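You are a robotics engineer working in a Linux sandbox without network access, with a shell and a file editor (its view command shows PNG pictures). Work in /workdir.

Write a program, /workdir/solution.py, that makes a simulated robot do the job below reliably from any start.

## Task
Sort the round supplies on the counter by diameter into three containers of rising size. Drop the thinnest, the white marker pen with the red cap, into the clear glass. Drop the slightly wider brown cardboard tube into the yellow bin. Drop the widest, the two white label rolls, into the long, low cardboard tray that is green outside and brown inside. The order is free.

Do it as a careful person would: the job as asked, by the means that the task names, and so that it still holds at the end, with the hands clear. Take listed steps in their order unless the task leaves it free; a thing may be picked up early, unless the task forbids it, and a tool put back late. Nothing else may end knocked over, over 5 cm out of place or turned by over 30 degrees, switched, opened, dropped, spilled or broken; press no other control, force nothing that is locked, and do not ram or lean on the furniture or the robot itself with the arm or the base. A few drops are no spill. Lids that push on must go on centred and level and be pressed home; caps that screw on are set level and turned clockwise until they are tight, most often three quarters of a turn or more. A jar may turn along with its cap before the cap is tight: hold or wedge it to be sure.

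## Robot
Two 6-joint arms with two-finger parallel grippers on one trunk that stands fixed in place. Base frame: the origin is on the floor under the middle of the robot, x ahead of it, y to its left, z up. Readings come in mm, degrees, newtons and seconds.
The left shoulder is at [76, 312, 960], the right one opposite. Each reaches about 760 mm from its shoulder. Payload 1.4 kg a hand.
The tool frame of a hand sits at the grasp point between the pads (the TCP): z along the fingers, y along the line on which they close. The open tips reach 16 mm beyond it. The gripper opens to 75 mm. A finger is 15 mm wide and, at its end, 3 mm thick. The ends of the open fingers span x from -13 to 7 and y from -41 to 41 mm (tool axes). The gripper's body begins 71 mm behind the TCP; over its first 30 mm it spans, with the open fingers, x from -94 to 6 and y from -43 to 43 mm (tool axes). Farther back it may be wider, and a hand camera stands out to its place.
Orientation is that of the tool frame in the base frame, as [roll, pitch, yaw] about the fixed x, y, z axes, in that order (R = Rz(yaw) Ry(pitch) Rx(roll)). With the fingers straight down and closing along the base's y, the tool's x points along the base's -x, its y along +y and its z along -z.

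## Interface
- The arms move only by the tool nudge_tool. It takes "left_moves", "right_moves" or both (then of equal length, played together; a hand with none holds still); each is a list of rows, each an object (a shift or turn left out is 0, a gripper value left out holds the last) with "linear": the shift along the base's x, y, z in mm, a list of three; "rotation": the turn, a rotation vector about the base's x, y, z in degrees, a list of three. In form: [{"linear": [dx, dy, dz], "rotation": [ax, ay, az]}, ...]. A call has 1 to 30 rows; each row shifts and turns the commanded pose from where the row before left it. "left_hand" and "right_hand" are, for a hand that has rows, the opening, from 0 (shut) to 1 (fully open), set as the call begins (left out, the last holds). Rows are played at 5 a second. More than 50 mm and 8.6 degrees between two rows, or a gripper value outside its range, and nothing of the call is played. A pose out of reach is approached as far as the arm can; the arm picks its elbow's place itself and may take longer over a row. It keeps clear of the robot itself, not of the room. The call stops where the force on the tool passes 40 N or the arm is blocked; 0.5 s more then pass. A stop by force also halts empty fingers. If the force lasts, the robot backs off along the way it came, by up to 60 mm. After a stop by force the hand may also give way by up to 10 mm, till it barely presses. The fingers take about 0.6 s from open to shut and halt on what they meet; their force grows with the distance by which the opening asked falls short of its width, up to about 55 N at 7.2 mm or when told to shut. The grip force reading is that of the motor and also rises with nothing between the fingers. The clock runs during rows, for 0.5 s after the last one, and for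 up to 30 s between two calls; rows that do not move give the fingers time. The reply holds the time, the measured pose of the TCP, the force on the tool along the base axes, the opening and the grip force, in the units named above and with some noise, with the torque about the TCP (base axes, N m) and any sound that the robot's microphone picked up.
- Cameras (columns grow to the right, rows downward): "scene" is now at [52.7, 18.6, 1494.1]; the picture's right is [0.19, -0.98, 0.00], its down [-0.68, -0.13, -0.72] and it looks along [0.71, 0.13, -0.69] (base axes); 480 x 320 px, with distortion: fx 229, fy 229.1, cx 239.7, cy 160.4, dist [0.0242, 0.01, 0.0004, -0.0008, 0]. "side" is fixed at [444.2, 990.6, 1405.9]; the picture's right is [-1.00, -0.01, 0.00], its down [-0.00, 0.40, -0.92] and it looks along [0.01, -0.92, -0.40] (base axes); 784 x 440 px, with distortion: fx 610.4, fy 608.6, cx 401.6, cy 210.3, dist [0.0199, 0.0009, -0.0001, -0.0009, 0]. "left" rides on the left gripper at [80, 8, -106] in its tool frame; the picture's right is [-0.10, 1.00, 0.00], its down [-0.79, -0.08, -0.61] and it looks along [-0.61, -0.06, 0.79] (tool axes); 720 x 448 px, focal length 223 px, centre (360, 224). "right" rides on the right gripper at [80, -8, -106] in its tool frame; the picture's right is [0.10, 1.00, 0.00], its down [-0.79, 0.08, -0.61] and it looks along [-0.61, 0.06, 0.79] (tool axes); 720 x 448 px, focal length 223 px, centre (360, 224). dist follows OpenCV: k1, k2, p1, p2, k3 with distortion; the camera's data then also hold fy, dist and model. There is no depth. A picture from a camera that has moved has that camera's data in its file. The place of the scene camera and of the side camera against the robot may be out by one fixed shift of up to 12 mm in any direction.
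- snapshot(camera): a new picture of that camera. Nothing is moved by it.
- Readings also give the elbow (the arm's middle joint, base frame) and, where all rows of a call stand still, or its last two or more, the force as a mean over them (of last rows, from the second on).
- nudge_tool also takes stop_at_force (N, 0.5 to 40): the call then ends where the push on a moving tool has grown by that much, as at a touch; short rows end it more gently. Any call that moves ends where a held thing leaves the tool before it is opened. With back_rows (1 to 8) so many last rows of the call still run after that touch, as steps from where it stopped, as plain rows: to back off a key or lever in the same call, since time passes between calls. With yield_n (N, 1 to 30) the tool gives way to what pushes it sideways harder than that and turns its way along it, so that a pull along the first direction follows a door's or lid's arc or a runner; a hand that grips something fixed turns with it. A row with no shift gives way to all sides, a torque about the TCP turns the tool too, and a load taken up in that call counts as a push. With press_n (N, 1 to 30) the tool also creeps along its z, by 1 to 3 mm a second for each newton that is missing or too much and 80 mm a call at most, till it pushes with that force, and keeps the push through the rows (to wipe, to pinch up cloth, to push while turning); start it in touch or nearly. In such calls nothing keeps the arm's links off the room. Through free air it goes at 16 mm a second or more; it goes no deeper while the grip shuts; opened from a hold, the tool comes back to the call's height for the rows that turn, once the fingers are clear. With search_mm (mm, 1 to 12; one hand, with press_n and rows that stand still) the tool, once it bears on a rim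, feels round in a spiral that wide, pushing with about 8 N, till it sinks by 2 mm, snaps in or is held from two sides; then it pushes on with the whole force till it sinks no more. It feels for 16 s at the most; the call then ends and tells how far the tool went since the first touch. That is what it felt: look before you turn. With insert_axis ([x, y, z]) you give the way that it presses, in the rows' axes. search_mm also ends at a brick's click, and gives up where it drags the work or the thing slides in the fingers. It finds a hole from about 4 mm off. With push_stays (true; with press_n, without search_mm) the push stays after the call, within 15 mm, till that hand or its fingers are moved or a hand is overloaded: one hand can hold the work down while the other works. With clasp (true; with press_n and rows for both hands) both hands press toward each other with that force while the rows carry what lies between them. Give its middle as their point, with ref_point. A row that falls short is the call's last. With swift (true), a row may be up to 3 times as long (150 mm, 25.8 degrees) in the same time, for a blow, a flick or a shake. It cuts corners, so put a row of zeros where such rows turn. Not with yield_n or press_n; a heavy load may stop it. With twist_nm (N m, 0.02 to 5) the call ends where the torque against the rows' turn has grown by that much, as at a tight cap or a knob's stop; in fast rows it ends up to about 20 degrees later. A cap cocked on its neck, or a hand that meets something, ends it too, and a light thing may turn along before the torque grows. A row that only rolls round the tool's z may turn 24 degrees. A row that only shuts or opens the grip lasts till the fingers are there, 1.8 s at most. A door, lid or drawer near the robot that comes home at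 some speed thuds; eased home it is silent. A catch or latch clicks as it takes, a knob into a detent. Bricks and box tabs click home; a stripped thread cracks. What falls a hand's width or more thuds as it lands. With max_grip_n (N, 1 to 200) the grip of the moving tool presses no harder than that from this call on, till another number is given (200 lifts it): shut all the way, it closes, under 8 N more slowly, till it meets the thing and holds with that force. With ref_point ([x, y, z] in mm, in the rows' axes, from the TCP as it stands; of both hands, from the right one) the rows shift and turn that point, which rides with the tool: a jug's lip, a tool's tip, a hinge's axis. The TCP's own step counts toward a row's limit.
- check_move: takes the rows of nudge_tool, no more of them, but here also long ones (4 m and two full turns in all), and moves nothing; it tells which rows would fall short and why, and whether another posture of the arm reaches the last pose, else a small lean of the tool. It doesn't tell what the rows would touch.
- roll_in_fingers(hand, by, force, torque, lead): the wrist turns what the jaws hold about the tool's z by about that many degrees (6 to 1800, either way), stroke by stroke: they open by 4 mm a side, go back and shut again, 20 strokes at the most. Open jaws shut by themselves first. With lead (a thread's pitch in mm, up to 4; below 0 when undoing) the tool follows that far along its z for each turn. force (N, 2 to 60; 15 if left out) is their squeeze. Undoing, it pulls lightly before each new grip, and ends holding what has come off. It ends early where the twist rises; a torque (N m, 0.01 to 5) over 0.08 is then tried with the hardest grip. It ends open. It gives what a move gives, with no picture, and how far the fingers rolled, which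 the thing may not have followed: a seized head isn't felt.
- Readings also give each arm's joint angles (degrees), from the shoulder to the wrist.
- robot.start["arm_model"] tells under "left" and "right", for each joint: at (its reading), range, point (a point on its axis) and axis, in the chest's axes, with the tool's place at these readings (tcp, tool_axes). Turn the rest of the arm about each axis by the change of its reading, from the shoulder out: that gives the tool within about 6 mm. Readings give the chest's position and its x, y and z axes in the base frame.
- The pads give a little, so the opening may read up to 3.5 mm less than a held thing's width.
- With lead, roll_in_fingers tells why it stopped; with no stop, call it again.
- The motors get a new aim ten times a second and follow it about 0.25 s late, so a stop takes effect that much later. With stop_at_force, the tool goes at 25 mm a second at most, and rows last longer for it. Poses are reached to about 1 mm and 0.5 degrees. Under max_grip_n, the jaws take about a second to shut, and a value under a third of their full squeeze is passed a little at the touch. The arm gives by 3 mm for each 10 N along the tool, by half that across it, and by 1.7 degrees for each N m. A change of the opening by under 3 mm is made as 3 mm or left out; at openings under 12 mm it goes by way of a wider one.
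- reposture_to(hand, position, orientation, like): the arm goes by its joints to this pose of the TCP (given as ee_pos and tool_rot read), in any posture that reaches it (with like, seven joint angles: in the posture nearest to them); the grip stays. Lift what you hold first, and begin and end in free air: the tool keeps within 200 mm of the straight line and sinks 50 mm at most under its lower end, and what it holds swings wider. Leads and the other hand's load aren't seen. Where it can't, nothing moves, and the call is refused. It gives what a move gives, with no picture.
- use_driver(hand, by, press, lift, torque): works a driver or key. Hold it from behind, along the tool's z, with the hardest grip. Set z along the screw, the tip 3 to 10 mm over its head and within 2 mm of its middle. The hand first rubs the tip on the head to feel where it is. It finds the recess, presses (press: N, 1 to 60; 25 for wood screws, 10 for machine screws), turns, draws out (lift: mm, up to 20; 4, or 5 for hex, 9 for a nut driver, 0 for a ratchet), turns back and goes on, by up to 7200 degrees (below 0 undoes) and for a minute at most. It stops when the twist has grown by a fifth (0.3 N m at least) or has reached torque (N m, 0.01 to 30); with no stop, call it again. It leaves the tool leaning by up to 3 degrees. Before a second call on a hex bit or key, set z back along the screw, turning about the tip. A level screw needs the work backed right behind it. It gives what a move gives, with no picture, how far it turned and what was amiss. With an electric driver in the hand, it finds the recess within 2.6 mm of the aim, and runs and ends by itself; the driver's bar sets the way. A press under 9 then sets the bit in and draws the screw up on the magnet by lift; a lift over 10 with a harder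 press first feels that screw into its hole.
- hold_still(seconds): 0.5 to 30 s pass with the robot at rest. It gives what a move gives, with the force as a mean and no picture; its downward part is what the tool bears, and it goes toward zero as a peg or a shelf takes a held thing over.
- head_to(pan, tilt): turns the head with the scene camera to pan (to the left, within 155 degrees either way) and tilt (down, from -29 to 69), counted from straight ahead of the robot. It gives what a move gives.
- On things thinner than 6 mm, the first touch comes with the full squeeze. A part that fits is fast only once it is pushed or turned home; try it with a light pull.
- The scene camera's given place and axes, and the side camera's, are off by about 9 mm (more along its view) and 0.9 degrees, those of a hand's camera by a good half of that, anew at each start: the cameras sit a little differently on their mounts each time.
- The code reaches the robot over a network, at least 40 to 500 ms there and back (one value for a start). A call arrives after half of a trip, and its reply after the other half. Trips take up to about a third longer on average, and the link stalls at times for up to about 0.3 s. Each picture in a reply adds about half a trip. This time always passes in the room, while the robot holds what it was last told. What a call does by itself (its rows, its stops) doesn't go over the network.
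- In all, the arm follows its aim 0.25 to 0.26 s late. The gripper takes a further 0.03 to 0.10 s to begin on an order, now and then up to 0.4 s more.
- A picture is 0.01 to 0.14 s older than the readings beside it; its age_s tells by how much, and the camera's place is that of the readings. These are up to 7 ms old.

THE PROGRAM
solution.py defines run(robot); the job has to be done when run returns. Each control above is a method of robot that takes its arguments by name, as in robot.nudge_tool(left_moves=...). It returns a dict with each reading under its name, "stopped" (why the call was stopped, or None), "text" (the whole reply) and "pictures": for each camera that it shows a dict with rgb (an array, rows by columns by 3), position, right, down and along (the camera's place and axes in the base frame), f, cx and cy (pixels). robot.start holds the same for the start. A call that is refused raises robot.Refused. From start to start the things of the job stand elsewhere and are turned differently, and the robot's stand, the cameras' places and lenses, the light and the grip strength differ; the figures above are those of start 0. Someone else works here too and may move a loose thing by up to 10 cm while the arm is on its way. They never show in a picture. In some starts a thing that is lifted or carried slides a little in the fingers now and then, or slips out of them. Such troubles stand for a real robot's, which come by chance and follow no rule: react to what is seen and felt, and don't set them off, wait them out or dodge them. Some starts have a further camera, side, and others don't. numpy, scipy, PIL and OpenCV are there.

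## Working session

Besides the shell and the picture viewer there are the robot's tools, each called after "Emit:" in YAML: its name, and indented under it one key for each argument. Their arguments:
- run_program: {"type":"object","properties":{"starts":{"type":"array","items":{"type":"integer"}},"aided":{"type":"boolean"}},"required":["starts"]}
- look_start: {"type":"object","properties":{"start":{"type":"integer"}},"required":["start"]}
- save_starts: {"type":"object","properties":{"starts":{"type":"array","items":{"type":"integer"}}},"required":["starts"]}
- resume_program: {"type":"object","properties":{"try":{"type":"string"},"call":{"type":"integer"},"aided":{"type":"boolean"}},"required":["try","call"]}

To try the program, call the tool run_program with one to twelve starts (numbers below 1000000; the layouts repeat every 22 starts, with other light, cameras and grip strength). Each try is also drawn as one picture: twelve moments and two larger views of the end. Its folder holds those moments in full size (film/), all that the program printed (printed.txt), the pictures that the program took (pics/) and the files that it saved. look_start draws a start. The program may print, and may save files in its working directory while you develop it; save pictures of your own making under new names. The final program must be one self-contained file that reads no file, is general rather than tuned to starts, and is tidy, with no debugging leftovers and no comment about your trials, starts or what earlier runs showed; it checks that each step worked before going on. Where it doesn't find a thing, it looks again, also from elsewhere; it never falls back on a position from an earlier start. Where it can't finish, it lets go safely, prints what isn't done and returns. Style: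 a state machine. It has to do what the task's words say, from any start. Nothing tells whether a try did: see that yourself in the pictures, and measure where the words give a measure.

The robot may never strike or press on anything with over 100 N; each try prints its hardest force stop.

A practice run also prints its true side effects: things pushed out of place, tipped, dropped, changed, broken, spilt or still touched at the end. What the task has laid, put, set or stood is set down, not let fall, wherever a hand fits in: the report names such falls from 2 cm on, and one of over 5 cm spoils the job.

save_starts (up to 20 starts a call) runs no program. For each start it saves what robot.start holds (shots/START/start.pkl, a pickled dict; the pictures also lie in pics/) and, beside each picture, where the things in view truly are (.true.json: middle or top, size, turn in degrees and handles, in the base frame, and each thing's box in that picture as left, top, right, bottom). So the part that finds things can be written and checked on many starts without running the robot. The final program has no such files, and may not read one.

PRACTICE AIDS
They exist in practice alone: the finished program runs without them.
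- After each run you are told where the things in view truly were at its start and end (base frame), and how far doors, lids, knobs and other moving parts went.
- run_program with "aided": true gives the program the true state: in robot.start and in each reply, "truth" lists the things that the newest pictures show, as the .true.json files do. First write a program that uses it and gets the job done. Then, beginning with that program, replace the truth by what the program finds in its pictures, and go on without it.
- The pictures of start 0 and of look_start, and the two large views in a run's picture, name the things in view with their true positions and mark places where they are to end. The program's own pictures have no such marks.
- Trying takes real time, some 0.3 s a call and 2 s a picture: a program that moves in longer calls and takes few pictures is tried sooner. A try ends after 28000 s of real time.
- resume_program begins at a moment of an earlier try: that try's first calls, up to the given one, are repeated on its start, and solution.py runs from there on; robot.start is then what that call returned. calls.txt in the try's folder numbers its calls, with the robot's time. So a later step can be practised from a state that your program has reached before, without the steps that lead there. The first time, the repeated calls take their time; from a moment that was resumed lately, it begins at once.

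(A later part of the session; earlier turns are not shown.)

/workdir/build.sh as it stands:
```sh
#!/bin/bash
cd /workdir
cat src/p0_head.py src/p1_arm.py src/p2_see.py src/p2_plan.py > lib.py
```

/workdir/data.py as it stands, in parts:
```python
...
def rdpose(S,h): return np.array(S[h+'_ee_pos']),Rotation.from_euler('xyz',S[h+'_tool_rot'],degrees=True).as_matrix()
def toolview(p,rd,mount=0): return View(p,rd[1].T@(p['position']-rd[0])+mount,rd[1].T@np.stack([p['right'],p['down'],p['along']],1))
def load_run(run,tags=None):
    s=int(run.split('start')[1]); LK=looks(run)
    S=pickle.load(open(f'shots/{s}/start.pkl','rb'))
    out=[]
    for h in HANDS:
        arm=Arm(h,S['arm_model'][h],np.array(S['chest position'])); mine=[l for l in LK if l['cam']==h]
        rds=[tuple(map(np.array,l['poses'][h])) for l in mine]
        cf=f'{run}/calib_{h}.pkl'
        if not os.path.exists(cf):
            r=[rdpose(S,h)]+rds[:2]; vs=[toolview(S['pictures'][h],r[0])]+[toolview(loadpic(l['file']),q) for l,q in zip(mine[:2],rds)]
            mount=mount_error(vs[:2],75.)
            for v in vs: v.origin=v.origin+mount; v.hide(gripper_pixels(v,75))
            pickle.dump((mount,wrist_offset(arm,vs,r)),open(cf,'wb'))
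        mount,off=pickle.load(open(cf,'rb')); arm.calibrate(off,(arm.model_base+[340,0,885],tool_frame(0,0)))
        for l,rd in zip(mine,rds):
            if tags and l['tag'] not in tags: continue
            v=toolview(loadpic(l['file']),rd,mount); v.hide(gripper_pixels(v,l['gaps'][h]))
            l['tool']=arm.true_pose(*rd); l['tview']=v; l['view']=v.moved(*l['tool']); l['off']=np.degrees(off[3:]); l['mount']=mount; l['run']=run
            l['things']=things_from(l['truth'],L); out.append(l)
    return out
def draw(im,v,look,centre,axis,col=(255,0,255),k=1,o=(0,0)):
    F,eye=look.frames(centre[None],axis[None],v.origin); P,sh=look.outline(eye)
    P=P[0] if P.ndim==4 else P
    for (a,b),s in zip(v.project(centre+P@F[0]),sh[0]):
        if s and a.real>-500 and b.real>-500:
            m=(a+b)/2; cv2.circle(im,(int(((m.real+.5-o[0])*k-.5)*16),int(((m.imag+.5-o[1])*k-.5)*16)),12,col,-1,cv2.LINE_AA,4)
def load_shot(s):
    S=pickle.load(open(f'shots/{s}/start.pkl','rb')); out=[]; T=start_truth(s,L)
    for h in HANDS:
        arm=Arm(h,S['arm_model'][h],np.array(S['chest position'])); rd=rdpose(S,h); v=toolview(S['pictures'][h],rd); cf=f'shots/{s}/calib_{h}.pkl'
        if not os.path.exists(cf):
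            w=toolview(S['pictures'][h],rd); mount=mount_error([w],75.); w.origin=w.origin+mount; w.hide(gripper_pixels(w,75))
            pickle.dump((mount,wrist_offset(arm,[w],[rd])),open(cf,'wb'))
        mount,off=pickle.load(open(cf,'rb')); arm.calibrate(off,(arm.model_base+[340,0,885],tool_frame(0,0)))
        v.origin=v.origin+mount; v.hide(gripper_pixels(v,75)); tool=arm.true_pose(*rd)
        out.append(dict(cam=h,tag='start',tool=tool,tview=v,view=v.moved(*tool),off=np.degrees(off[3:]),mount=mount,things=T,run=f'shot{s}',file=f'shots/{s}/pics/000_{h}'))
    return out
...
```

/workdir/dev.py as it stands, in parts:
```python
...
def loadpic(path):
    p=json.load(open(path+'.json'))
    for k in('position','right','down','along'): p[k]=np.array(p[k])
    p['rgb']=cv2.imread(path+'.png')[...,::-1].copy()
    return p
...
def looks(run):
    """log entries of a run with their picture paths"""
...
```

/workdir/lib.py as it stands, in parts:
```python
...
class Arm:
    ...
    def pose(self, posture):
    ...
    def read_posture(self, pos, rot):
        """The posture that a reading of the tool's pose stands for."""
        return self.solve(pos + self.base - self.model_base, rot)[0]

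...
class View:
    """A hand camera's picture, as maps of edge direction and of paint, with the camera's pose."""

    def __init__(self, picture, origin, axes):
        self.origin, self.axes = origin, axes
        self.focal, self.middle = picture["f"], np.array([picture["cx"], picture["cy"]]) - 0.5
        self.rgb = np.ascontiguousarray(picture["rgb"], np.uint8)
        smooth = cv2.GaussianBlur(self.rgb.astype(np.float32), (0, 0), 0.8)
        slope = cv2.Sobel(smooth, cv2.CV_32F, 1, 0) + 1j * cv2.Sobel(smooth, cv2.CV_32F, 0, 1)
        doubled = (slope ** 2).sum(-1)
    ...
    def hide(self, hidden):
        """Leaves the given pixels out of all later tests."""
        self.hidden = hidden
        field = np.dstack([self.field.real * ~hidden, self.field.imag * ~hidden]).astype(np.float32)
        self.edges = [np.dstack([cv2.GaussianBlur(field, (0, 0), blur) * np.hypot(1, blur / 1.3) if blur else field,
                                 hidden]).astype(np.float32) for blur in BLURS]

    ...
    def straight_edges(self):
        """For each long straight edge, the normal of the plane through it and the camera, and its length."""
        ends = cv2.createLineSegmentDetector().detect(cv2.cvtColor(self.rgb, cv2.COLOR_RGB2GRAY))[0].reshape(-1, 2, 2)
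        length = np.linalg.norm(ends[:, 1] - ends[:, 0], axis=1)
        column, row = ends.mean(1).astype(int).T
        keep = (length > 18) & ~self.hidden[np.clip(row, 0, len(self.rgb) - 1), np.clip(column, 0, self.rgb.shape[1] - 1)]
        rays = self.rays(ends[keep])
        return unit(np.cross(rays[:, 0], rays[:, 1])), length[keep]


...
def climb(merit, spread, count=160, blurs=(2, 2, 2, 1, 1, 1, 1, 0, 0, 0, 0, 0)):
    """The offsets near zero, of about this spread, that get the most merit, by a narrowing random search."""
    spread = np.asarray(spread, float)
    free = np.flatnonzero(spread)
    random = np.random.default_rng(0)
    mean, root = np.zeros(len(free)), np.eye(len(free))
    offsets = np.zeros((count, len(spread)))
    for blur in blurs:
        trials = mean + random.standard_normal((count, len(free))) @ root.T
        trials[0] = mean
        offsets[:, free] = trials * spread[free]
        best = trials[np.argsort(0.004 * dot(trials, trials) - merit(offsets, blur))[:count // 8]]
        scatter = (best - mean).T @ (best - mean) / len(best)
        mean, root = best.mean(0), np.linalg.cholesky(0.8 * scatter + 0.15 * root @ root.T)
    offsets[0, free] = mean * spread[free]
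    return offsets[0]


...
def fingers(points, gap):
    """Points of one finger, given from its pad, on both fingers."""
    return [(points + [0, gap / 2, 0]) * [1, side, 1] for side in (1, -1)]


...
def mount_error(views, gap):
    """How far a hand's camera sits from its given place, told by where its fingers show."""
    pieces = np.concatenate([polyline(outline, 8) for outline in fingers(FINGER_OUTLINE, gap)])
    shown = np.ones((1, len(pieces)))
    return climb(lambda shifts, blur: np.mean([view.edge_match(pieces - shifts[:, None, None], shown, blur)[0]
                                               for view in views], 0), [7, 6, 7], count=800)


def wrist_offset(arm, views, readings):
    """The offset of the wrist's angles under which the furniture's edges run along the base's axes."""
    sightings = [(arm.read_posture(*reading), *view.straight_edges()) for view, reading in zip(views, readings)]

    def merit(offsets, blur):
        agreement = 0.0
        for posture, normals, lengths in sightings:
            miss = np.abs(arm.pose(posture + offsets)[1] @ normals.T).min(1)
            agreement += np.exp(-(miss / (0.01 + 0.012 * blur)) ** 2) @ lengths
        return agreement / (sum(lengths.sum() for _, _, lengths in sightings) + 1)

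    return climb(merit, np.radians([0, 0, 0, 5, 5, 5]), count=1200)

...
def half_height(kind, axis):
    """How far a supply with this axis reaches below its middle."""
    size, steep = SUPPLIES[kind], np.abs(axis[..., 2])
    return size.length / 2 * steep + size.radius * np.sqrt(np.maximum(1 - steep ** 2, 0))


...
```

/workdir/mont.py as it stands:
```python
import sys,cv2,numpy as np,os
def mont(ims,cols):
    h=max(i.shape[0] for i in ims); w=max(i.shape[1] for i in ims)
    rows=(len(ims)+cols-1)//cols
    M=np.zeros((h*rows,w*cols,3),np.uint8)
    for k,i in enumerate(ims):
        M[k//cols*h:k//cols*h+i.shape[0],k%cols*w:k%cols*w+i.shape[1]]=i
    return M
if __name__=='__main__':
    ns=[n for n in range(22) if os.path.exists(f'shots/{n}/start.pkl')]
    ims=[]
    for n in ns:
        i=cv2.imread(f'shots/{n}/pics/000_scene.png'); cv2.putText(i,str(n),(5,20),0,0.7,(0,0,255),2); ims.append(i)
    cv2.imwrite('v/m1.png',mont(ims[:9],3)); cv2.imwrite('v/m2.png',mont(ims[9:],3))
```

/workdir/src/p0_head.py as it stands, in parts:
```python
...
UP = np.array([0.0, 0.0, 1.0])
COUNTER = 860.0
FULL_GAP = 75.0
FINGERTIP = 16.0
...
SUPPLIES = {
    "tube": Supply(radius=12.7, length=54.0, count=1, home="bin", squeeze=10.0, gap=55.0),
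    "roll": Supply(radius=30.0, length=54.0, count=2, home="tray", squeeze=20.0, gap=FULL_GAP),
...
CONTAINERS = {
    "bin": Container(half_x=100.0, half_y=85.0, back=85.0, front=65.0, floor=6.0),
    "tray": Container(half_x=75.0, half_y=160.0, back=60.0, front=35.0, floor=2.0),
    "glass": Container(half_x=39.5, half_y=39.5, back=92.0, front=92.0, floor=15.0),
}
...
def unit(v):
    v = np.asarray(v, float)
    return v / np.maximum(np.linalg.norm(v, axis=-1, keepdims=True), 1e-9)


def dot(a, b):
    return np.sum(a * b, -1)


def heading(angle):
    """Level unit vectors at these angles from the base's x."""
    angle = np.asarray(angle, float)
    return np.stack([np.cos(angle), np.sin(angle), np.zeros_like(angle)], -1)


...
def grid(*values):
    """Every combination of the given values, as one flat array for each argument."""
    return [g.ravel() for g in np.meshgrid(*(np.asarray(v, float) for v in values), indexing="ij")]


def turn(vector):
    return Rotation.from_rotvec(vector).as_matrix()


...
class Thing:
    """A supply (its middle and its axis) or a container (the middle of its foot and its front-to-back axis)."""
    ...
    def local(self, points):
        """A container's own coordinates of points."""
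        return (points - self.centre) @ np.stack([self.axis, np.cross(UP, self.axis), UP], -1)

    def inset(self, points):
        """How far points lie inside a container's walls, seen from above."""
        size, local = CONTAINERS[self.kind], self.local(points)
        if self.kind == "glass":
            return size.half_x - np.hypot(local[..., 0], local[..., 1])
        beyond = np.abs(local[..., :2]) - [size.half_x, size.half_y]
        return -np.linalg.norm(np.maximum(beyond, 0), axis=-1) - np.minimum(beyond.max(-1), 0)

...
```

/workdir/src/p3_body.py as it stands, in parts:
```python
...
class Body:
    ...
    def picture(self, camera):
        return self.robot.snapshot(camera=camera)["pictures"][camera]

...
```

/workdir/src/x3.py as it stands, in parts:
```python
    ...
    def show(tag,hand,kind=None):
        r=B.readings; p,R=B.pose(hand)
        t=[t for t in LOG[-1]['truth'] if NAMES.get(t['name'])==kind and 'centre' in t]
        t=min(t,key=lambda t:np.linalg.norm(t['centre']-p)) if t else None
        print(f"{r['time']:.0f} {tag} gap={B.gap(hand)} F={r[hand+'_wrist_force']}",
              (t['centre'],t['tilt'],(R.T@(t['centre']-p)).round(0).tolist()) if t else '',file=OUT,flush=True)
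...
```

```bash
cd /workdir && cat > src/p2_see.py <<'E'


# ---------------------------------------------------------------- pictures

BLURS = (0.0, 1.3, 2.6)
RED, BROWN, YELLOW, GREEN, WHITE, DARK, NOT_RED, NOT_BROWN = range(8)


def ramp(x, low, high):
    """0 at low and 1 at high, with a slope between."""
    return np.clip((x - low) / (high - low), 0, 1)


def white_of(rgb):
    """The colour of the brightest large areas of a picture that are not washed out."""
    pixels = rgb[::3, ::3].reshape(-1, 3)
    pixels = pixels[np.argsort(pixels.min(1) * (pixels.max(1) < 250))]
    return np.maximum(np.median(pixels[int(0.85 * len(pixels)):], axis=0), 1.0)


class View:
    """A hand camera's picture, as maps of edge direction and of paint, with the camera's pose."""

    def __init__(self, picture, origin, axes, gap=None, tint=1.0):
        """With a gap, the pose is one in the tool frame and the gripper's own pixels are left out."""
        self.origin, self.axes = origin, axes
        self.focal, self.middle = picture["f"], np.array([picture["cx"], picture["cy"]]) - 0.5
        self.rgb = np.ascontiguousarray(picture["rgb"], np.uint8)
        self.hidden = np.zeros(self.rgb.shape[:2], bool) if gap is None else self.gripper_pixels(gap)
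        smooth = cv2.GaussianBlur(self.rgb.astype(np.float32), (0, 0), 0.8)
        self.edges = self.edge_maps(smooth)
        self.paints = self.paint_maps(smooth / np.float32(tint))

    def gripper_pixels(self, gap):
        mask = np.zeros(self.rgb.shape[:2], np.uint8)
        for hull in fingers(FINGER_HULL, gap) + [BODY_HULL]:
            pixels = self.project(hull)
            cv2.fillConvexPoly(mask, cv2.convexHull(np.int32(np.stack([pixels.real, pixels.imag], -1).round())), 1)
        return cv2.dilate(mask, np.ones((7, 7), np.uint8)) > 0

    def edge_maps(self, smooth):
        """For each blur: the doubled direction of the slope, evened out in contrast, and what is hidden."""
        doubled = ((cv2.Sobel(smooth, cv2.CV_32F, 1, 0) + 1j * cv2.Sobel(smooth, cv2.CV_32F, 0, 1)) ** 2).sum(-1)
        strength = np.sqrt(np.abs(doubled)) + 1e-3
        level = 1.2 * cv2.GaussianBlur(strength, (0, 0), 3) + 1.5 * np.median(strength) + 8
        doubled *= np.tanh(strength / level) / strength ** 2 * ~self.hidden
        field = np.dstack([doubled.real, doubled.imag])
        fields = [cv2.GaussianBlur(field, (0, 0), blur) * np.hypot(1, blur / 2) if blur else field for blur in BLURS]
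        return [np.dstack([field, self.hidden]).astype(np.float32) for field in fields]

    def paint_maps(self, balanced):
        """How much each pixel looks like each paint; one half where it is hidden and on a border all round."""
        hue, chroma, value = cv2.split(cv2.cvtColor(balanced, cv2.COLOR_RGB2HSV))
        hue, value = (hue + 60) % 360 - 60, value / np.percentile(balanced[~self.hidden].min(-1), 92)
        red = ramp(np.abs(hue), 19, 11) * ramp(chroma, 0.2, 0.35)
        brown = ramp(np.abs(hue - 28), 12, 7) * ramp(chroma, 0.22, 0.35) * ramp(chroma, 0.85, 0.72)
        yellow = ramp(np.abs(hue - 46), 14, 9) * ramp(chroma, 0.25, 0.42)
        green = ramp(np.abs(hue - 120), 65, 48) * ramp(chroma, 0.08, 0.18) * ramp(value, 0.8, 0.65)
        white = ramp(chroma, 0.32, 0.22) * ramp(value, 0.35, 0.52)
        maps = np.stack([red, brown, yellow, green, white, ramp(value, 0.68, 0.5), 1 - red, 1 - brown])
        return np.pad(np.where(self.hidden, 0.5, maps), ((0, 0), (1, 1), (1, 1)), constant_values=0.5)

    def moved(self, pos, rot):
        """This view, given in a frame with that pose, in the outer frame."""
        view = copy(self)
        view.origin, view.axes = pos + rot @ self.origin, rot @ self.axes
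        return view

    def pixels(self, seen):
        """Pixels, as complex numbers, of points in the camera's frame; those behind it land outside the picture."""
        pixels = (seen[..., 0] + 1j * seen[..., 1]) * (self.focal / np.maximum(seen[..., 2], 1.0))
        return np.where(seen[..., 2] > 5, pixels + complex(*self.middle), -1e3)

    def project(self, points):
        return self.pixels((points - self.origin) @ self.axes)

    def rays(self, pixels):
        flat = (pixels - self.middle) / self.focal
        return np.concatenate([flat, np.ones_like(flat[..., :1])], -1) @ self.axes.T

    def paint_at(self, paints, pixels):
        rows, columns = self.hidden.shape
        return self.paints[paints, np.clip(pixels.imag + 1.5, 0, rows + 1).astype(int),
                           np.clip(pixels.real + 1.5, 0, columns + 1).astype(int)]

    def edge_match(self, ends, shown, blur):
        """For outlines made of short pieces: how well edges run along them, and the share that is hidden."""
        run, middle = ends[..., 1] - ends[..., 0], (ends[..., 1] + ends[..., 0]) / 2
        length = np.abs(run) + 1e-3
        found = cv2.remap(self.edges[blur], middle.real.astype(np.float32), middle.imag.astype(np.float32),
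                          cv2.INTER_LINEAR, borderMode=cv2.BORDER_CONSTANT, borderValue=(0, 0, 1))
        doubled = (run / length) ** 2
        weight = shown * np.clip(length, 0.1, 25)
        weight = weight / np.maximum(weight.sum(-1, keepdims=True), 1e-6)
        return -dot(weight, found[..., 0] * doubled.real + found[..., 1] * doubled.imag), dot(weight, found[..., 2])

    def straight_edges(self):
        """For each long straight edge, the normal of the plane through it and the camera, and its length."""
        grey = cv2.cvtColor(self.rgb, cv2.COLOR_RGB2GRAY)
        ends = cv2.createLineSegmentDetector().detect(grey)[0].reshape(-1, 2, 2)
        length = np.linalg.norm(ends[:, 1] - ends[:, 0], axis=1)
        column, row = np.clip(ends.mean(1).astype(int), 0, np.array(grey.shape[::-1]) - 1).T
        keep = (length > 18) & ~self.hidden[row, column]
        rays = self.rays(ends[keep])
        return unit(np.cross(rays[:, 0], rays[:, 1])), length[keep]


# ---------------------------------------------------------------- what things look like

FINGER_OUTLINE = np.array([[-30, 0, -20], [-12.6, 0, 6], [-3, 0, 15], [5.8, 1, 16], [5.8, 3, 16], [4, 9, -8.7],
                           [4, 15.7, -25]])
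FINGER_HULL = np.concatenate([FINGER_OUTLINE, [[5, 24, -50], [5, 26, -62], [-62, 0, -48], [-62, 0, -70], [5, 12, -80]]])
BODY_HULL = np.stack(grid([-94, 6], [-42, 42], [-63, -110]), -1)


def fingers(points, gap):
    """Points of one finger, given from its pad, on both fingers."""
    return [(points + [0, gap / 2, 0]) * [1, side, 1] for side in (1, -1)]


def pieces_of(corners, count):
    """Start and end points of the pieces of a line through corners, count between each two."""
    corners = np.asarray(corners, float)
    points = np.concatenate([np.linspace(a, b, count, endpoint=False) for a, b in zip(corners, corners[1:])]
                            + [corners[-1:]])
    return np.stack([points[:-1], points[1:]], 1)


def circle(height, radius, count):
    return heading(np.linspace(0, 2 * np.pi, count + 1)) * radius + UP * height


class Look:
    """A thing's outline and its patches of paint, in its own frame."""

    def set_patches(self, patches):
        """Each patch is (paint, points, their normals, weight); a point with no normal shows from all sides."""
        self.points = np.concatenate([points for _, points, _, _ in patches])
        self.normals = np.concatenate([np.broadcast_to(normals, points.shape) for _, points, normals, _ in patches])
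        self.paints = np.concatenate([np.full(len(points), paint) for paint, points, _, _ in patches])
        self.weights = np.concatenate([np.full(len(points), weight / len(points)) for _, points, _, weight in patches])

    def match(self, view, centres, axes, blur, stride=1):
        """For many poses: the match of the edges, the hidden share of the outline and the match of the paints."""
        frames = self.frames(unit(view.origin - centres), axes)
        eye = dot(frames, (view.origin - centres)[:, None]).astype(np.float32)
        frames = (frames @ view.axes).astype(np.float32)
        pieces, shown = self.outline(eye, stride)
        ends = (pieces.reshape(len(pieces), -1, 3) - eye[:, None]) @ frames
        edges, hidden = view.edge_match(view.pixels(ends).reshape(len(eye), -1, 2), shown, blur)
        if not len(self.points):
            return edges, hidden, np.ones(len(eye))
        facing = (eye @ self.normals.T - dot(self.points, self.normals)) / np.linalg.norm(eye, axis=1)[:, None]
        weight = self.weights * np.where(self.normals.any(1), ramp(facing, 0.05, 0.3), 1.0) + 1e-6
        found = view.paint_at(self.paints, view.pixels((self.points.astype(np.float32) - eye[:, None]) @ frames))
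        return edges, hidden, dot(weight, found) / weight.sum(1)

    def merit(self, *poses, **options):
        edges, hidden, paints = self.match(*poses, **options)
        return edges + 0.25 * hidden + 0.5 * paints


class Round(Look):
    """A body of revolution about z: bands of (foot, its radius, top, its radius, paint), and a bore through it."""

    def __init__(self, bands, bore=0.0, key=None):
        self.key, self.clear = key, bands[0][4] is None
        self.foot, self.top = bands[0][0], bands[-1][2]
        count = 32 if bands[0][1] > 20 else 20
        rings = [band[:2] for band in bands] + [bands[-1][2:4]]
        bores = [(self.foot, bore), (self.top, bore)] if bore else []
        self.hoops = np.concatenate([pieces_of(circle(*ring, count), 1) for ring in rings + bores])
        self.outer = np.arange(len(self.hoops)) < count * len(rings)
        self.flank = np.concatenate([pieces_of([band[:2], band[2:4]], int((band[2] - band[0]) / 5) + 1) for band in bands])
        patches = [(WHITE, np.empty((0, 3)), 0.0, 0.0)][:0]
        for foot, radius, top, _, paint in bands:
            angle, height = grid([-0.6, 0, 0.6], np.linspace(foot, top, 5)[1:-1])
            weight = min((top - foot) / 20, 1)
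            patches.append((paint, heading(angle) * radius + UP * height[:, None], heading(angle), weight))
            if paint in (RED, BROWN):
                beside = np.stack(grid([0], [-radius - 6, radius + 6], height[:3]), -1)
                patches.append((NOT_RED if paint == RED else NOT_BROWN, beside, 0.0, weight / 2))
        for (height, radius), normal, paint in ((rings[0], -UP, bands[0][4]), (rings[-1], UP, bands[-1][4])):
            if bore:
                patches.append((DARK, circle(height, bore / 2, 4)[1:], normal, 1.0))
            if radius > bore + 5:
                patches.append((paint, circle(height, (radius + bore) / 2, 6)[1:], normal, radius / 30))
        self.points = ()
        if not self.clear:
            self.set_patches(patches)

    @staticmethod
    def frames(toward, axes):
        x = unit(toward - axes * dot(toward, axes)[:, None])
        return np.stack([x, np.cross(axes, x), axes], 1)

    def outline(self, eye, stride):
        """The pieces of the rings and of the two flanks, and which of them show from each eye."""
        hoops, flank = self.hoops[::stride].astype(np.float32), self.flank[::stride].astype(np.float32)
        x, y, z = hoops.mean(1).T
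        shown = ((eye[:, :1] * x > x * x + y * y) & self.outer[::stride]
                 | (z == self.top) & (self.clear | (eye[:, 2:] > z)) | (z == self.foot) & (eye[:, 2:] < z))
        graze = np.minimum(flank[..., 1] / np.maximum(eye[:, :1, None], 1e-3), 1)
        x, y, z = np.broadcast_arrays(flank[..., 1] * graze, flank[..., 1] * np.sqrt(1 - graze ** 2), flank[..., 0])
        pieces = [np.broadcast_to(hoops, (len(eye),) + hoops.shape), np.stack([x, y, z], -1), np.stack([x, -y, z], -1)]
        return np.concatenate(pieces, 1), np.concatenate([shown, np.tile(graze[..., 0] < 1, 2)], 1)


class Box(Look):
    """An open box whose rim slopes down to its front."""

    def __init__(self, size, outside, inside):
        self.key = ((size.front + size.back) / 2, inside)
        foot = np.array([[-1, -1, 0], [1, -1, 0], [1, 1, 0], [-1, 1, 0]]) * [size.half_x, size.half_y, 0]
        rim = foot + np.outer([size.front, size.back, size.back, size.front], UP)
        lines = [(rim[i], rim[i - 3], 20, [0, 1, 2, 3]) for i in range(4)]
        lines += [(foot[i], foot[i - 3], 14, [i]) for i in range(4)]
        lines += [(foot[i], rim[i], 6, [i, i - 1]) for i in range(4)]
        self.pieces = np.concatenate([pieces_of([a, b], count) for a, b, count, _ in lines]).astype(np.float32)
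        self.walls = np.concatenate([np.tile(np.eye(4)[walls].sum(0), (count, 1)) for _, _, count, walls in lines])
        self.outward = heading(np.pi / 2 * np.arange(-1, 3))
        self.reach = dot(self.outward, foot)
        opening = pieces_of(rim[[0, 1, 2, 3, 0]] * [0.85, 0.88, 1], 4)[:, 0]
        patches = [(inside, opening, UP, 2.0)]
        for i in range(4):
            patches.append((outside, np.linspace(foot[i], foot[i - 3], 12)[[1, 4, 7, 10]] + UP * 10, self.outward[i], 0.5))
        self.set_patches(patches)

    @staticmethod
    def frames(toward, axes):
        return np.stack([axes, np.cross(UP, axes), np.broadcast_to(UP, axes.shape)], 1)

    def outline(self, eye, stride):
        walls = self.walls[::stride]
        return self.pieces[None, ::stride], ((eye @ self.outward.T > self.reach) @ walls.T > 0) | walls.all(1)


LOOKS = {
    "tube": Round([(-27, 12.3, 27, 12.3, BROWN)], bore=11.0, key=(0, BROWN)),
    "roll": Round([(-27, 30, 27, 30, WHITE)], bore=12.3),
    "marker": Round([(-67.5, 8.2, -60, 8.2, RED), (-60, 8.2, 17, 8.2, WHITE), (17, 9.1, 66.5, 8.2, RED)], key=(42, RED)),
    "glass": Round([(0, 33.8, 92, 39, None)]),
    "bin": Box(CONTAINERS["bin"], YELLOW, YELLOW),
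    "tray": Box(CONTAINERS["tray"], GREEN, BROWN),
}


# ---------------------------------------------------------------- finding things

def climb(merit, spread, count=160, blurs=(2, 2, 2, 1, 1, 1, 1, 0, 0, 0, 0, 0)):
    """The offsets near zero, of about this spread, that get the most merit, by a narrowing random search."""
    spread = np.asarray(spread, float)
    free = np.flatnonzero(spread)
    random = np.random.default_rng(0)
    mean, root = np.zeros(len(free)), np.eye(len(free))
    offsets = np.zeros((count, len(spread)))
    for blur in blurs:
        trials = mean + random.standard_normal((count, len(free))) @ root.T
        offsets[:, free] = trials * spread[free]
        best = trials[np.argsort(0.004 * dot(trials, trials) - merit(offsets, blur))[:count // 8]]
        scatter = (best - mean).T @ (best - mean) / len(best)
        mean, root = best.mean(0), np.linalg.cholesky(0.8 * scatter + 0.15 * root @ root.T)
    offsets[0, free] = mean * spread[free]
    return offsets[0]


def refine(view, thing, shifts, turns, **options):
    """The pose near that of thing which fits the view best, within about these shifts and turns (degrees)."""
    look = LOOKS[thing.kind]

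    def poses(offsets):
        return thing.centre + offsets[:, :3], turn(offsets[:, 3:]) @ thing.axis

    best = poses(climb(lambda offsets, blur: look.merit(view, *poses(offsets), blur),
                       [*shifts, *np.radians(turns)], **options)[None])
    edges, hidden, paints = (float(value[0]) for value in look.match(view, *best, 0))
    found = Thing(thing.kind, best[0][0], best[1][0], edges / max(1 - hidden, 0.6) * paints)
    found.parts = (edges / max(1 - hidden, 0.01), hidden, paints)
    return found


def settle_on_counter(view, thing, spread=5.0):
    """Refines the pose of a thing that stands or lies on the counter."""
    return refine(view, thing, [spread, spread, 2.5], [0, 0, 0 if thing.upright else spread])


def search(view, kind, lying=False, keep=3):
    """The places on the counter where a view looks most like this kind of thing."""
    look, boxy = LOOKS[kind], isinstance(LOOKS[kind], Box)
    if boxy or lying:
        axes = heading(np.radians(np.arange(0, 360, 7.5) if boxy or kind == "marker" else np.arange(0, 180, 15)))
    else:
        axes = UP[None]
    height = 0.0 if kind in CONTAINERS else half_height(kind, axes[0])
    along, paint = look.key or (0.0, None)
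    keys = along * (np.tile(UP, (len(axes), 1)) if boxy else axes)
    pitch = 8 if boxy else 4 if lying else 3
    columns, rows = grid(*(np.arange(0, size, pitch) for size in view.hidden.shape[::-1]))
    rays = view.rays(np.stack([columns, rows], -1))
    reach = (COUNTER + height + keys[0, 2] - view.origin[2]) / np.where(rays[:, 2] == 0, 1e-9, rays[:, 2])
    points = view.origin + rays * reach[:, None]
    likely = (reach > 0) & (np.abs(points[:, :2] - WORK_MIDDLE) < WORK_HALF).all(1)
    if paint is not None:
        likely &= view.paint_at(paint, columns + 1j * rows) > (0.45 if boxy else 0.55)
    centres = (points[likely, None] - keys).reshape(-1, 3)
    axes = np.tile(axes, (likely.sum(), 1))
    if not len(centres):
        return []
    merit = np.concatenate([look.merit(view, centres[i:i + 2000], axes[i:i + 2000], 2, stride=3 if boxy else 2)
                            for i in range(0, len(centres), 2000)])
    found = []
    while len(found) < keep and merit.max() > 0:
        best = np.argmax(merit)
        found.append(settle_on_counter(view, Thing(kind, centres[best], axes[best]), 7.0 if boxy else 5.0))
        merit[(np.linalg.norm(centres - centres[best], axis=1) < (50 if boxy else 20)) & (axes @ axes[best] > 0.8)] = 0
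    return found


def mount_error(views, gap):
    """How far a hand's camera sits from its given place, told by where its fingers show."""
    pieces = np.concatenate([pieces_of(outline, 8) for outline in fingers(FINGER_OUTLINE, gap)])

    def merit(shifts, blur):
        return np.mean([view.edge_match(view.project(pieces - shifts[:, None, None]), 1.0, blur)[0] for view in views], 0)

    return climb(merit, [7, 6, 7], count=800)


def wrist_offset(arm, views, readings):
    """The offset of the wrist's angles under which the furniture's edges run along the base's axes."""
    sightings = [(arm.read_posture(*reading), *view.straight_edges()) for view, reading in zip(views, readings)]

    def merit(offsets, blur):
        agreement = 0.0
        for posture, normals, lengths in sightings:
            miss = np.abs(arm.pose(posture + offsets)[1] @ normals.T).min(1)
            agreement += np.exp(-(miss / (0.01 + 0.012 * blur)) ** 2) @ lengths
        return agreement / (sum(lengths.sum() for _, _, lengths in sightings) + 1)

    return climb(merit, np.radians([0, 0, 0, 5, 5, 5]), count=1200)
E
python3 - <<'E'
s=open('/workdir/src/p0_head.py').read()
s=s.replace("FULL_GAP = 75.0","WORK_MIDDLE, WORK_HALF = np.array([560.0, 30.0]), np.array([270.0, 600.0])\nFULL_GAP = 75.0")
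s=s.replace("half_y=85.0, back=85.0, front=65.0","half_y=84.6, back=85.0, front=61.0").replace("radius=12.7","radius=12.4")
s=s.replace('''        size, local = CONTAINERS[self.kind], self.local(points)
        if self.kind == "glass":
            return size.half_x - np.hypot(local[..., 0], local[..., 1])
        beyond = np.abs(local[..., :2]) - [size.half_x, size.half_y]''','''        size = CONTAINERS[self.kind]
        if self.kind == "glass":
            return size.half_x - np.linalg.norm((points - self.centre)[..., :2], axis=-1)
        beyond = np.abs(self.local(points)[..., :2]) - [size.half_x, size.half_y]''')
open('/workdir/src/p0_head.py','w').write(s)
s=open('/workdir/data.py').read()
s=s.replace("def toolview(p,rd,mount=0): return View(p,rd[1].T@(p['position']-rd[0])+mount,rd[1].T@np.stack([p['right'],p['down'],p['along']],1))",
"def toolview(p,rd,mount=0,gap=None,tint=1.0): return View(p,rd[1].T@(p['position']-rd[0])+mount,rd[1].T@np.stack([p['right'],p['down'],p['along']],1),gap,tint)")
s=s.replace("for v in vs: v.origin=v.origin+mount; v.hide(gripper_pixels(v,75))","for v in vs: v.origin=v.origin+mount; v.hidden=v.gripper_pixels(75)")
s=s.replace("        for l,rd in zip(mine,rds):","        tint=np.mean([white_of(loadpic(l['file'])['rgb']) for l in mine[:2]],0); tint/=tint.mean()\n        for l,rd in zip(mine,rds):")
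s=s.replace("v=toolview(loadpic(l['file']),rd,mount); v.hide(gripper_pixels(v,l['gaps'][h]))","v=toolview(loadpic(l['file']),rd,mount,l['gaps'][h],tint)")
s=s.replace("w.hide(gripper_pixels(w,75))","w.hidden=w.gripper_pixels(75)").replace("v.origin=v.origin+mount; v.hide(gripper_pixels(v,75));","t=white_of(v.rgb); v=toolview(S['pictures'][h],rd,mount,75,t/t.mean());")
s=s.replace("F,eye=look.frames(centre[None],axis[None],v.origin); P,sh=look.outline(eye)","F=look.frames(unit(v.origin-centre)[None],axis[None]); P,sh=look.outline((F[0]@(v.origin-centre))[None],1)")
open('/workdir/data.py','w').write(s)
E
./build.sh; cat > t_find.py <<'E'
from data import *
import time,sys
np.set_printoptions(suppress=True,precision=1,linewidth=200,sign=' ')
R={};T={}
for s in (1,2,4,5,6,7):
    for l in load_run(f'runs/009_start{s}',['V1','V2']):
        v=l['view']
        for kind,lying in (('tube',0),('tube',1),('roll',0),('roll',1),('marker',1),('glass',0),('bin',0),('tray',0)):
            t0=time.time(); F=search(v,kind,lying); T.setdefault((kind,lying),[]).append(time.time()-t0)
            tr=[t for t in l['things'] if t.kind==kind and (kind=='marker' or not lying)]
            isT=lambda f,t:np.linalg.norm(f.centre-t.centre)<15 and (abs(f.axis@t.axis)>0.97 if kind=='marker' else f.axis@t.axis>0.97)
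            for t in tr:
                g=[f for f in F if isT(f,t)]; hid=LOOKS[kind].match(v,t.centre[None],t.axis[None],0)[1][0]
                if g: f=max(g,key=lambda f:f.score); R.setdefault((kind,lying,'T'),[]).append((f.score,*f.parts,np.linalg.norm(f.centre-t.centre)/100))
                elif hid<0.4: print('miss',s,l['cam'],l['tag'],kind,t.centre,round(hid,2),settle_on_counter(v,t).score)
            for f in F:
                if not any(isT(f,t) for t in tr): R.setdefault((kind,lying,'F'),[]).append((f.score,*f.parts,min([np.linalg.norm(f.centre-t.centre) for t in l['things'] if t.kind==kind]+[999])/100))
for k,r in sorted(R.items()):
    r=np.array(sorted(r,reverse=k[2]=='F'))*100; print(k,len(r),'t=%.2f'%np.mean(T[k[:2]]),'med',np.median(r,0).astype(int),'worst',' '.join(str(x.astype(int)) for x in r[:5]))
E
time python3 t_find.py
```

```text
miss 1 left V1 tray [ 660. -280.  860.] 0.0 0.46561882218826395
miss 4 left V1 glass [ 630.  146.  860.] 0.23 0.41707958185896654
miss 4 left V1 bin [640. -10. 860.] 0.39 0.4621753799191825
miss 4 right V1 glass [ 630.  146.  860.] 0.0 0.3143950402736664
miss 4 right V2 glass [ 630.  146.  860.] 0.0 0.32301902770996094
miss 6 left V1 tray [ 610. -280.  860.] 0.07 0.41994745400403016
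miss 6 left V2 tray [ 610. -280.  860.] 0.35 0.25817823574467
('bin', 0, 'F') 49 t=0.13 med [ 28  34  11  79  29] worst [ 44  52   0  84  10] [ 35  36   2  97  55] [ 34  44  40  77  41] [ 34  35   0  95  36] [ 34  36   3  93  51]
('bin', 0, 'T') 23 t=0.13 med [ 60  69  12  89   3] worst [ 37  67  52  69   3] [ 42  60  18  70   7] [ 45  60  15  74   2] [ 53  66  10  80   1] [ 53  67  22  79   1]
('glass', 0, 'F') 53 t=0.09 med [  30   32    0  100  321] worst [  48   48    0  100  254] [  46   53   47  100  819] [  45   52   47  100  830] [  40   40    0  100  250] [  39   39   28  100  326]
('glass', 0, 'T') 19 t=0.09 med [  49   49    0  100    3] worst [  38   38    5  100    8] [  40   40    0  100    5] [  41   41    0  100    2] [  42   42   32  100    0] [  42   42    0  100    3]
('marker', 1, 'F') 46 t=0.07 med [  23   32    0   74  250] worst [ 43  50   0  87  21] [ 43  53   2  82  18] [ 38  51  13  75  22] [  32   46    0   70  179] [  31   44    0   69  294]
('marker', 1, 'T') 14 t=0.07 med [ 61  64   0  96   3] worst [ 22  78  75  69   2] [ 43  52  26  82   7] [ 46  58  30  78   7] [ 52  56  13  92   5] [ 52  55   0  94   8]
('roll', 0, 'F') 43 t=0.14 med [  21   24    0   88  358] worst [  28   28    0   96  430] [  27   33   32   79  106] [  26   33    0   77  517] [  25   31    0   81  328] [  25   29    0   86  595]
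('roll', 0, 'T') 28 t=0.14 med [ 77  77   0  99   2] worst [ 34  75  61  70   1] [ 39  46  39  85   4] [ 48  78  53  77   3] [ 66  66   0  99   3] [ 70  70   0  99   4]
('roll', 1, 'F') 72 t=0.62 med [  39   40    0   99  264] worst [  51   54   19   95  312] [ 51  51   0  99  25] [  51   53    0   94  403] [ 50  50   0  99   7] [ 50  50  13  99  13]
('tray', 0, 'F') 50 t=0.14 med [ 22  42  31  66  49] worst [ 45  88  48  59  65] [ 44  68  30  64  49] [ 40  52   8  77  40] [ 40  44  36  90   8] [ 39  51   9  77  40]
('tray', 0, 'T') 20 t=0.14 med [ 59  74  21  86   4] worst [ 24  60  60  63   8] [ 37  62  46  67   2] [ 39  55  39  70   4] [ 44  59  32  74   5] [ 44  57  23  76   3]
('tube', 0, 'F') 50 t=0.05 med [  19   23    0   83  455] worst [  29   37    0   77  583] [  28   37    0   77  606] [  27   34    0   78  564] [  26   31    0   84  483] [  26   29    0   92  446]
('tube', 0, 'T') 17 t=0.05 med [ 83  83   0  99   3] worst [  67   67    0  100    5] [ 69  81  22  85   2] [  71   71    0  100    4] [ 73  73   0  99   2] [ 73  73   0  99   2]
('tube', 1, 'F') 72 t=0.09 med [  33   38    0   89  422] worst [ 58  63   0  93  18] [ 57  59   0  97  14] [ 56  56   0  99  19] [ 56  56   0  99  20] [ 55  55   0  99  28]
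real	0m34.492s
user	0m34.571s
sys	0m1.119s
```

```bash
cd /workdir && python3 -c "
from mont import *
from dev import *
ims=[]
for s,tags in ((1,('over','half')),(4,('over','half')),(6,('over','out')),(7,('over','half')),(5,('over',)),(7,('out',))):
    for l in looks(f'runs/009_start{s}'):
        if l['tag'] in tags and l['cam']=='left':
            i=cv2.imread(l['file']+'.png')[:330]; cv2.putText(i,f'{s} '+l['tag'],(5,20),0,0.7,(0,0,255),2); ims.append(i)
cv2.imwrite('v/a.png',mont(ims,2))
"
```

```text
(no output)
```

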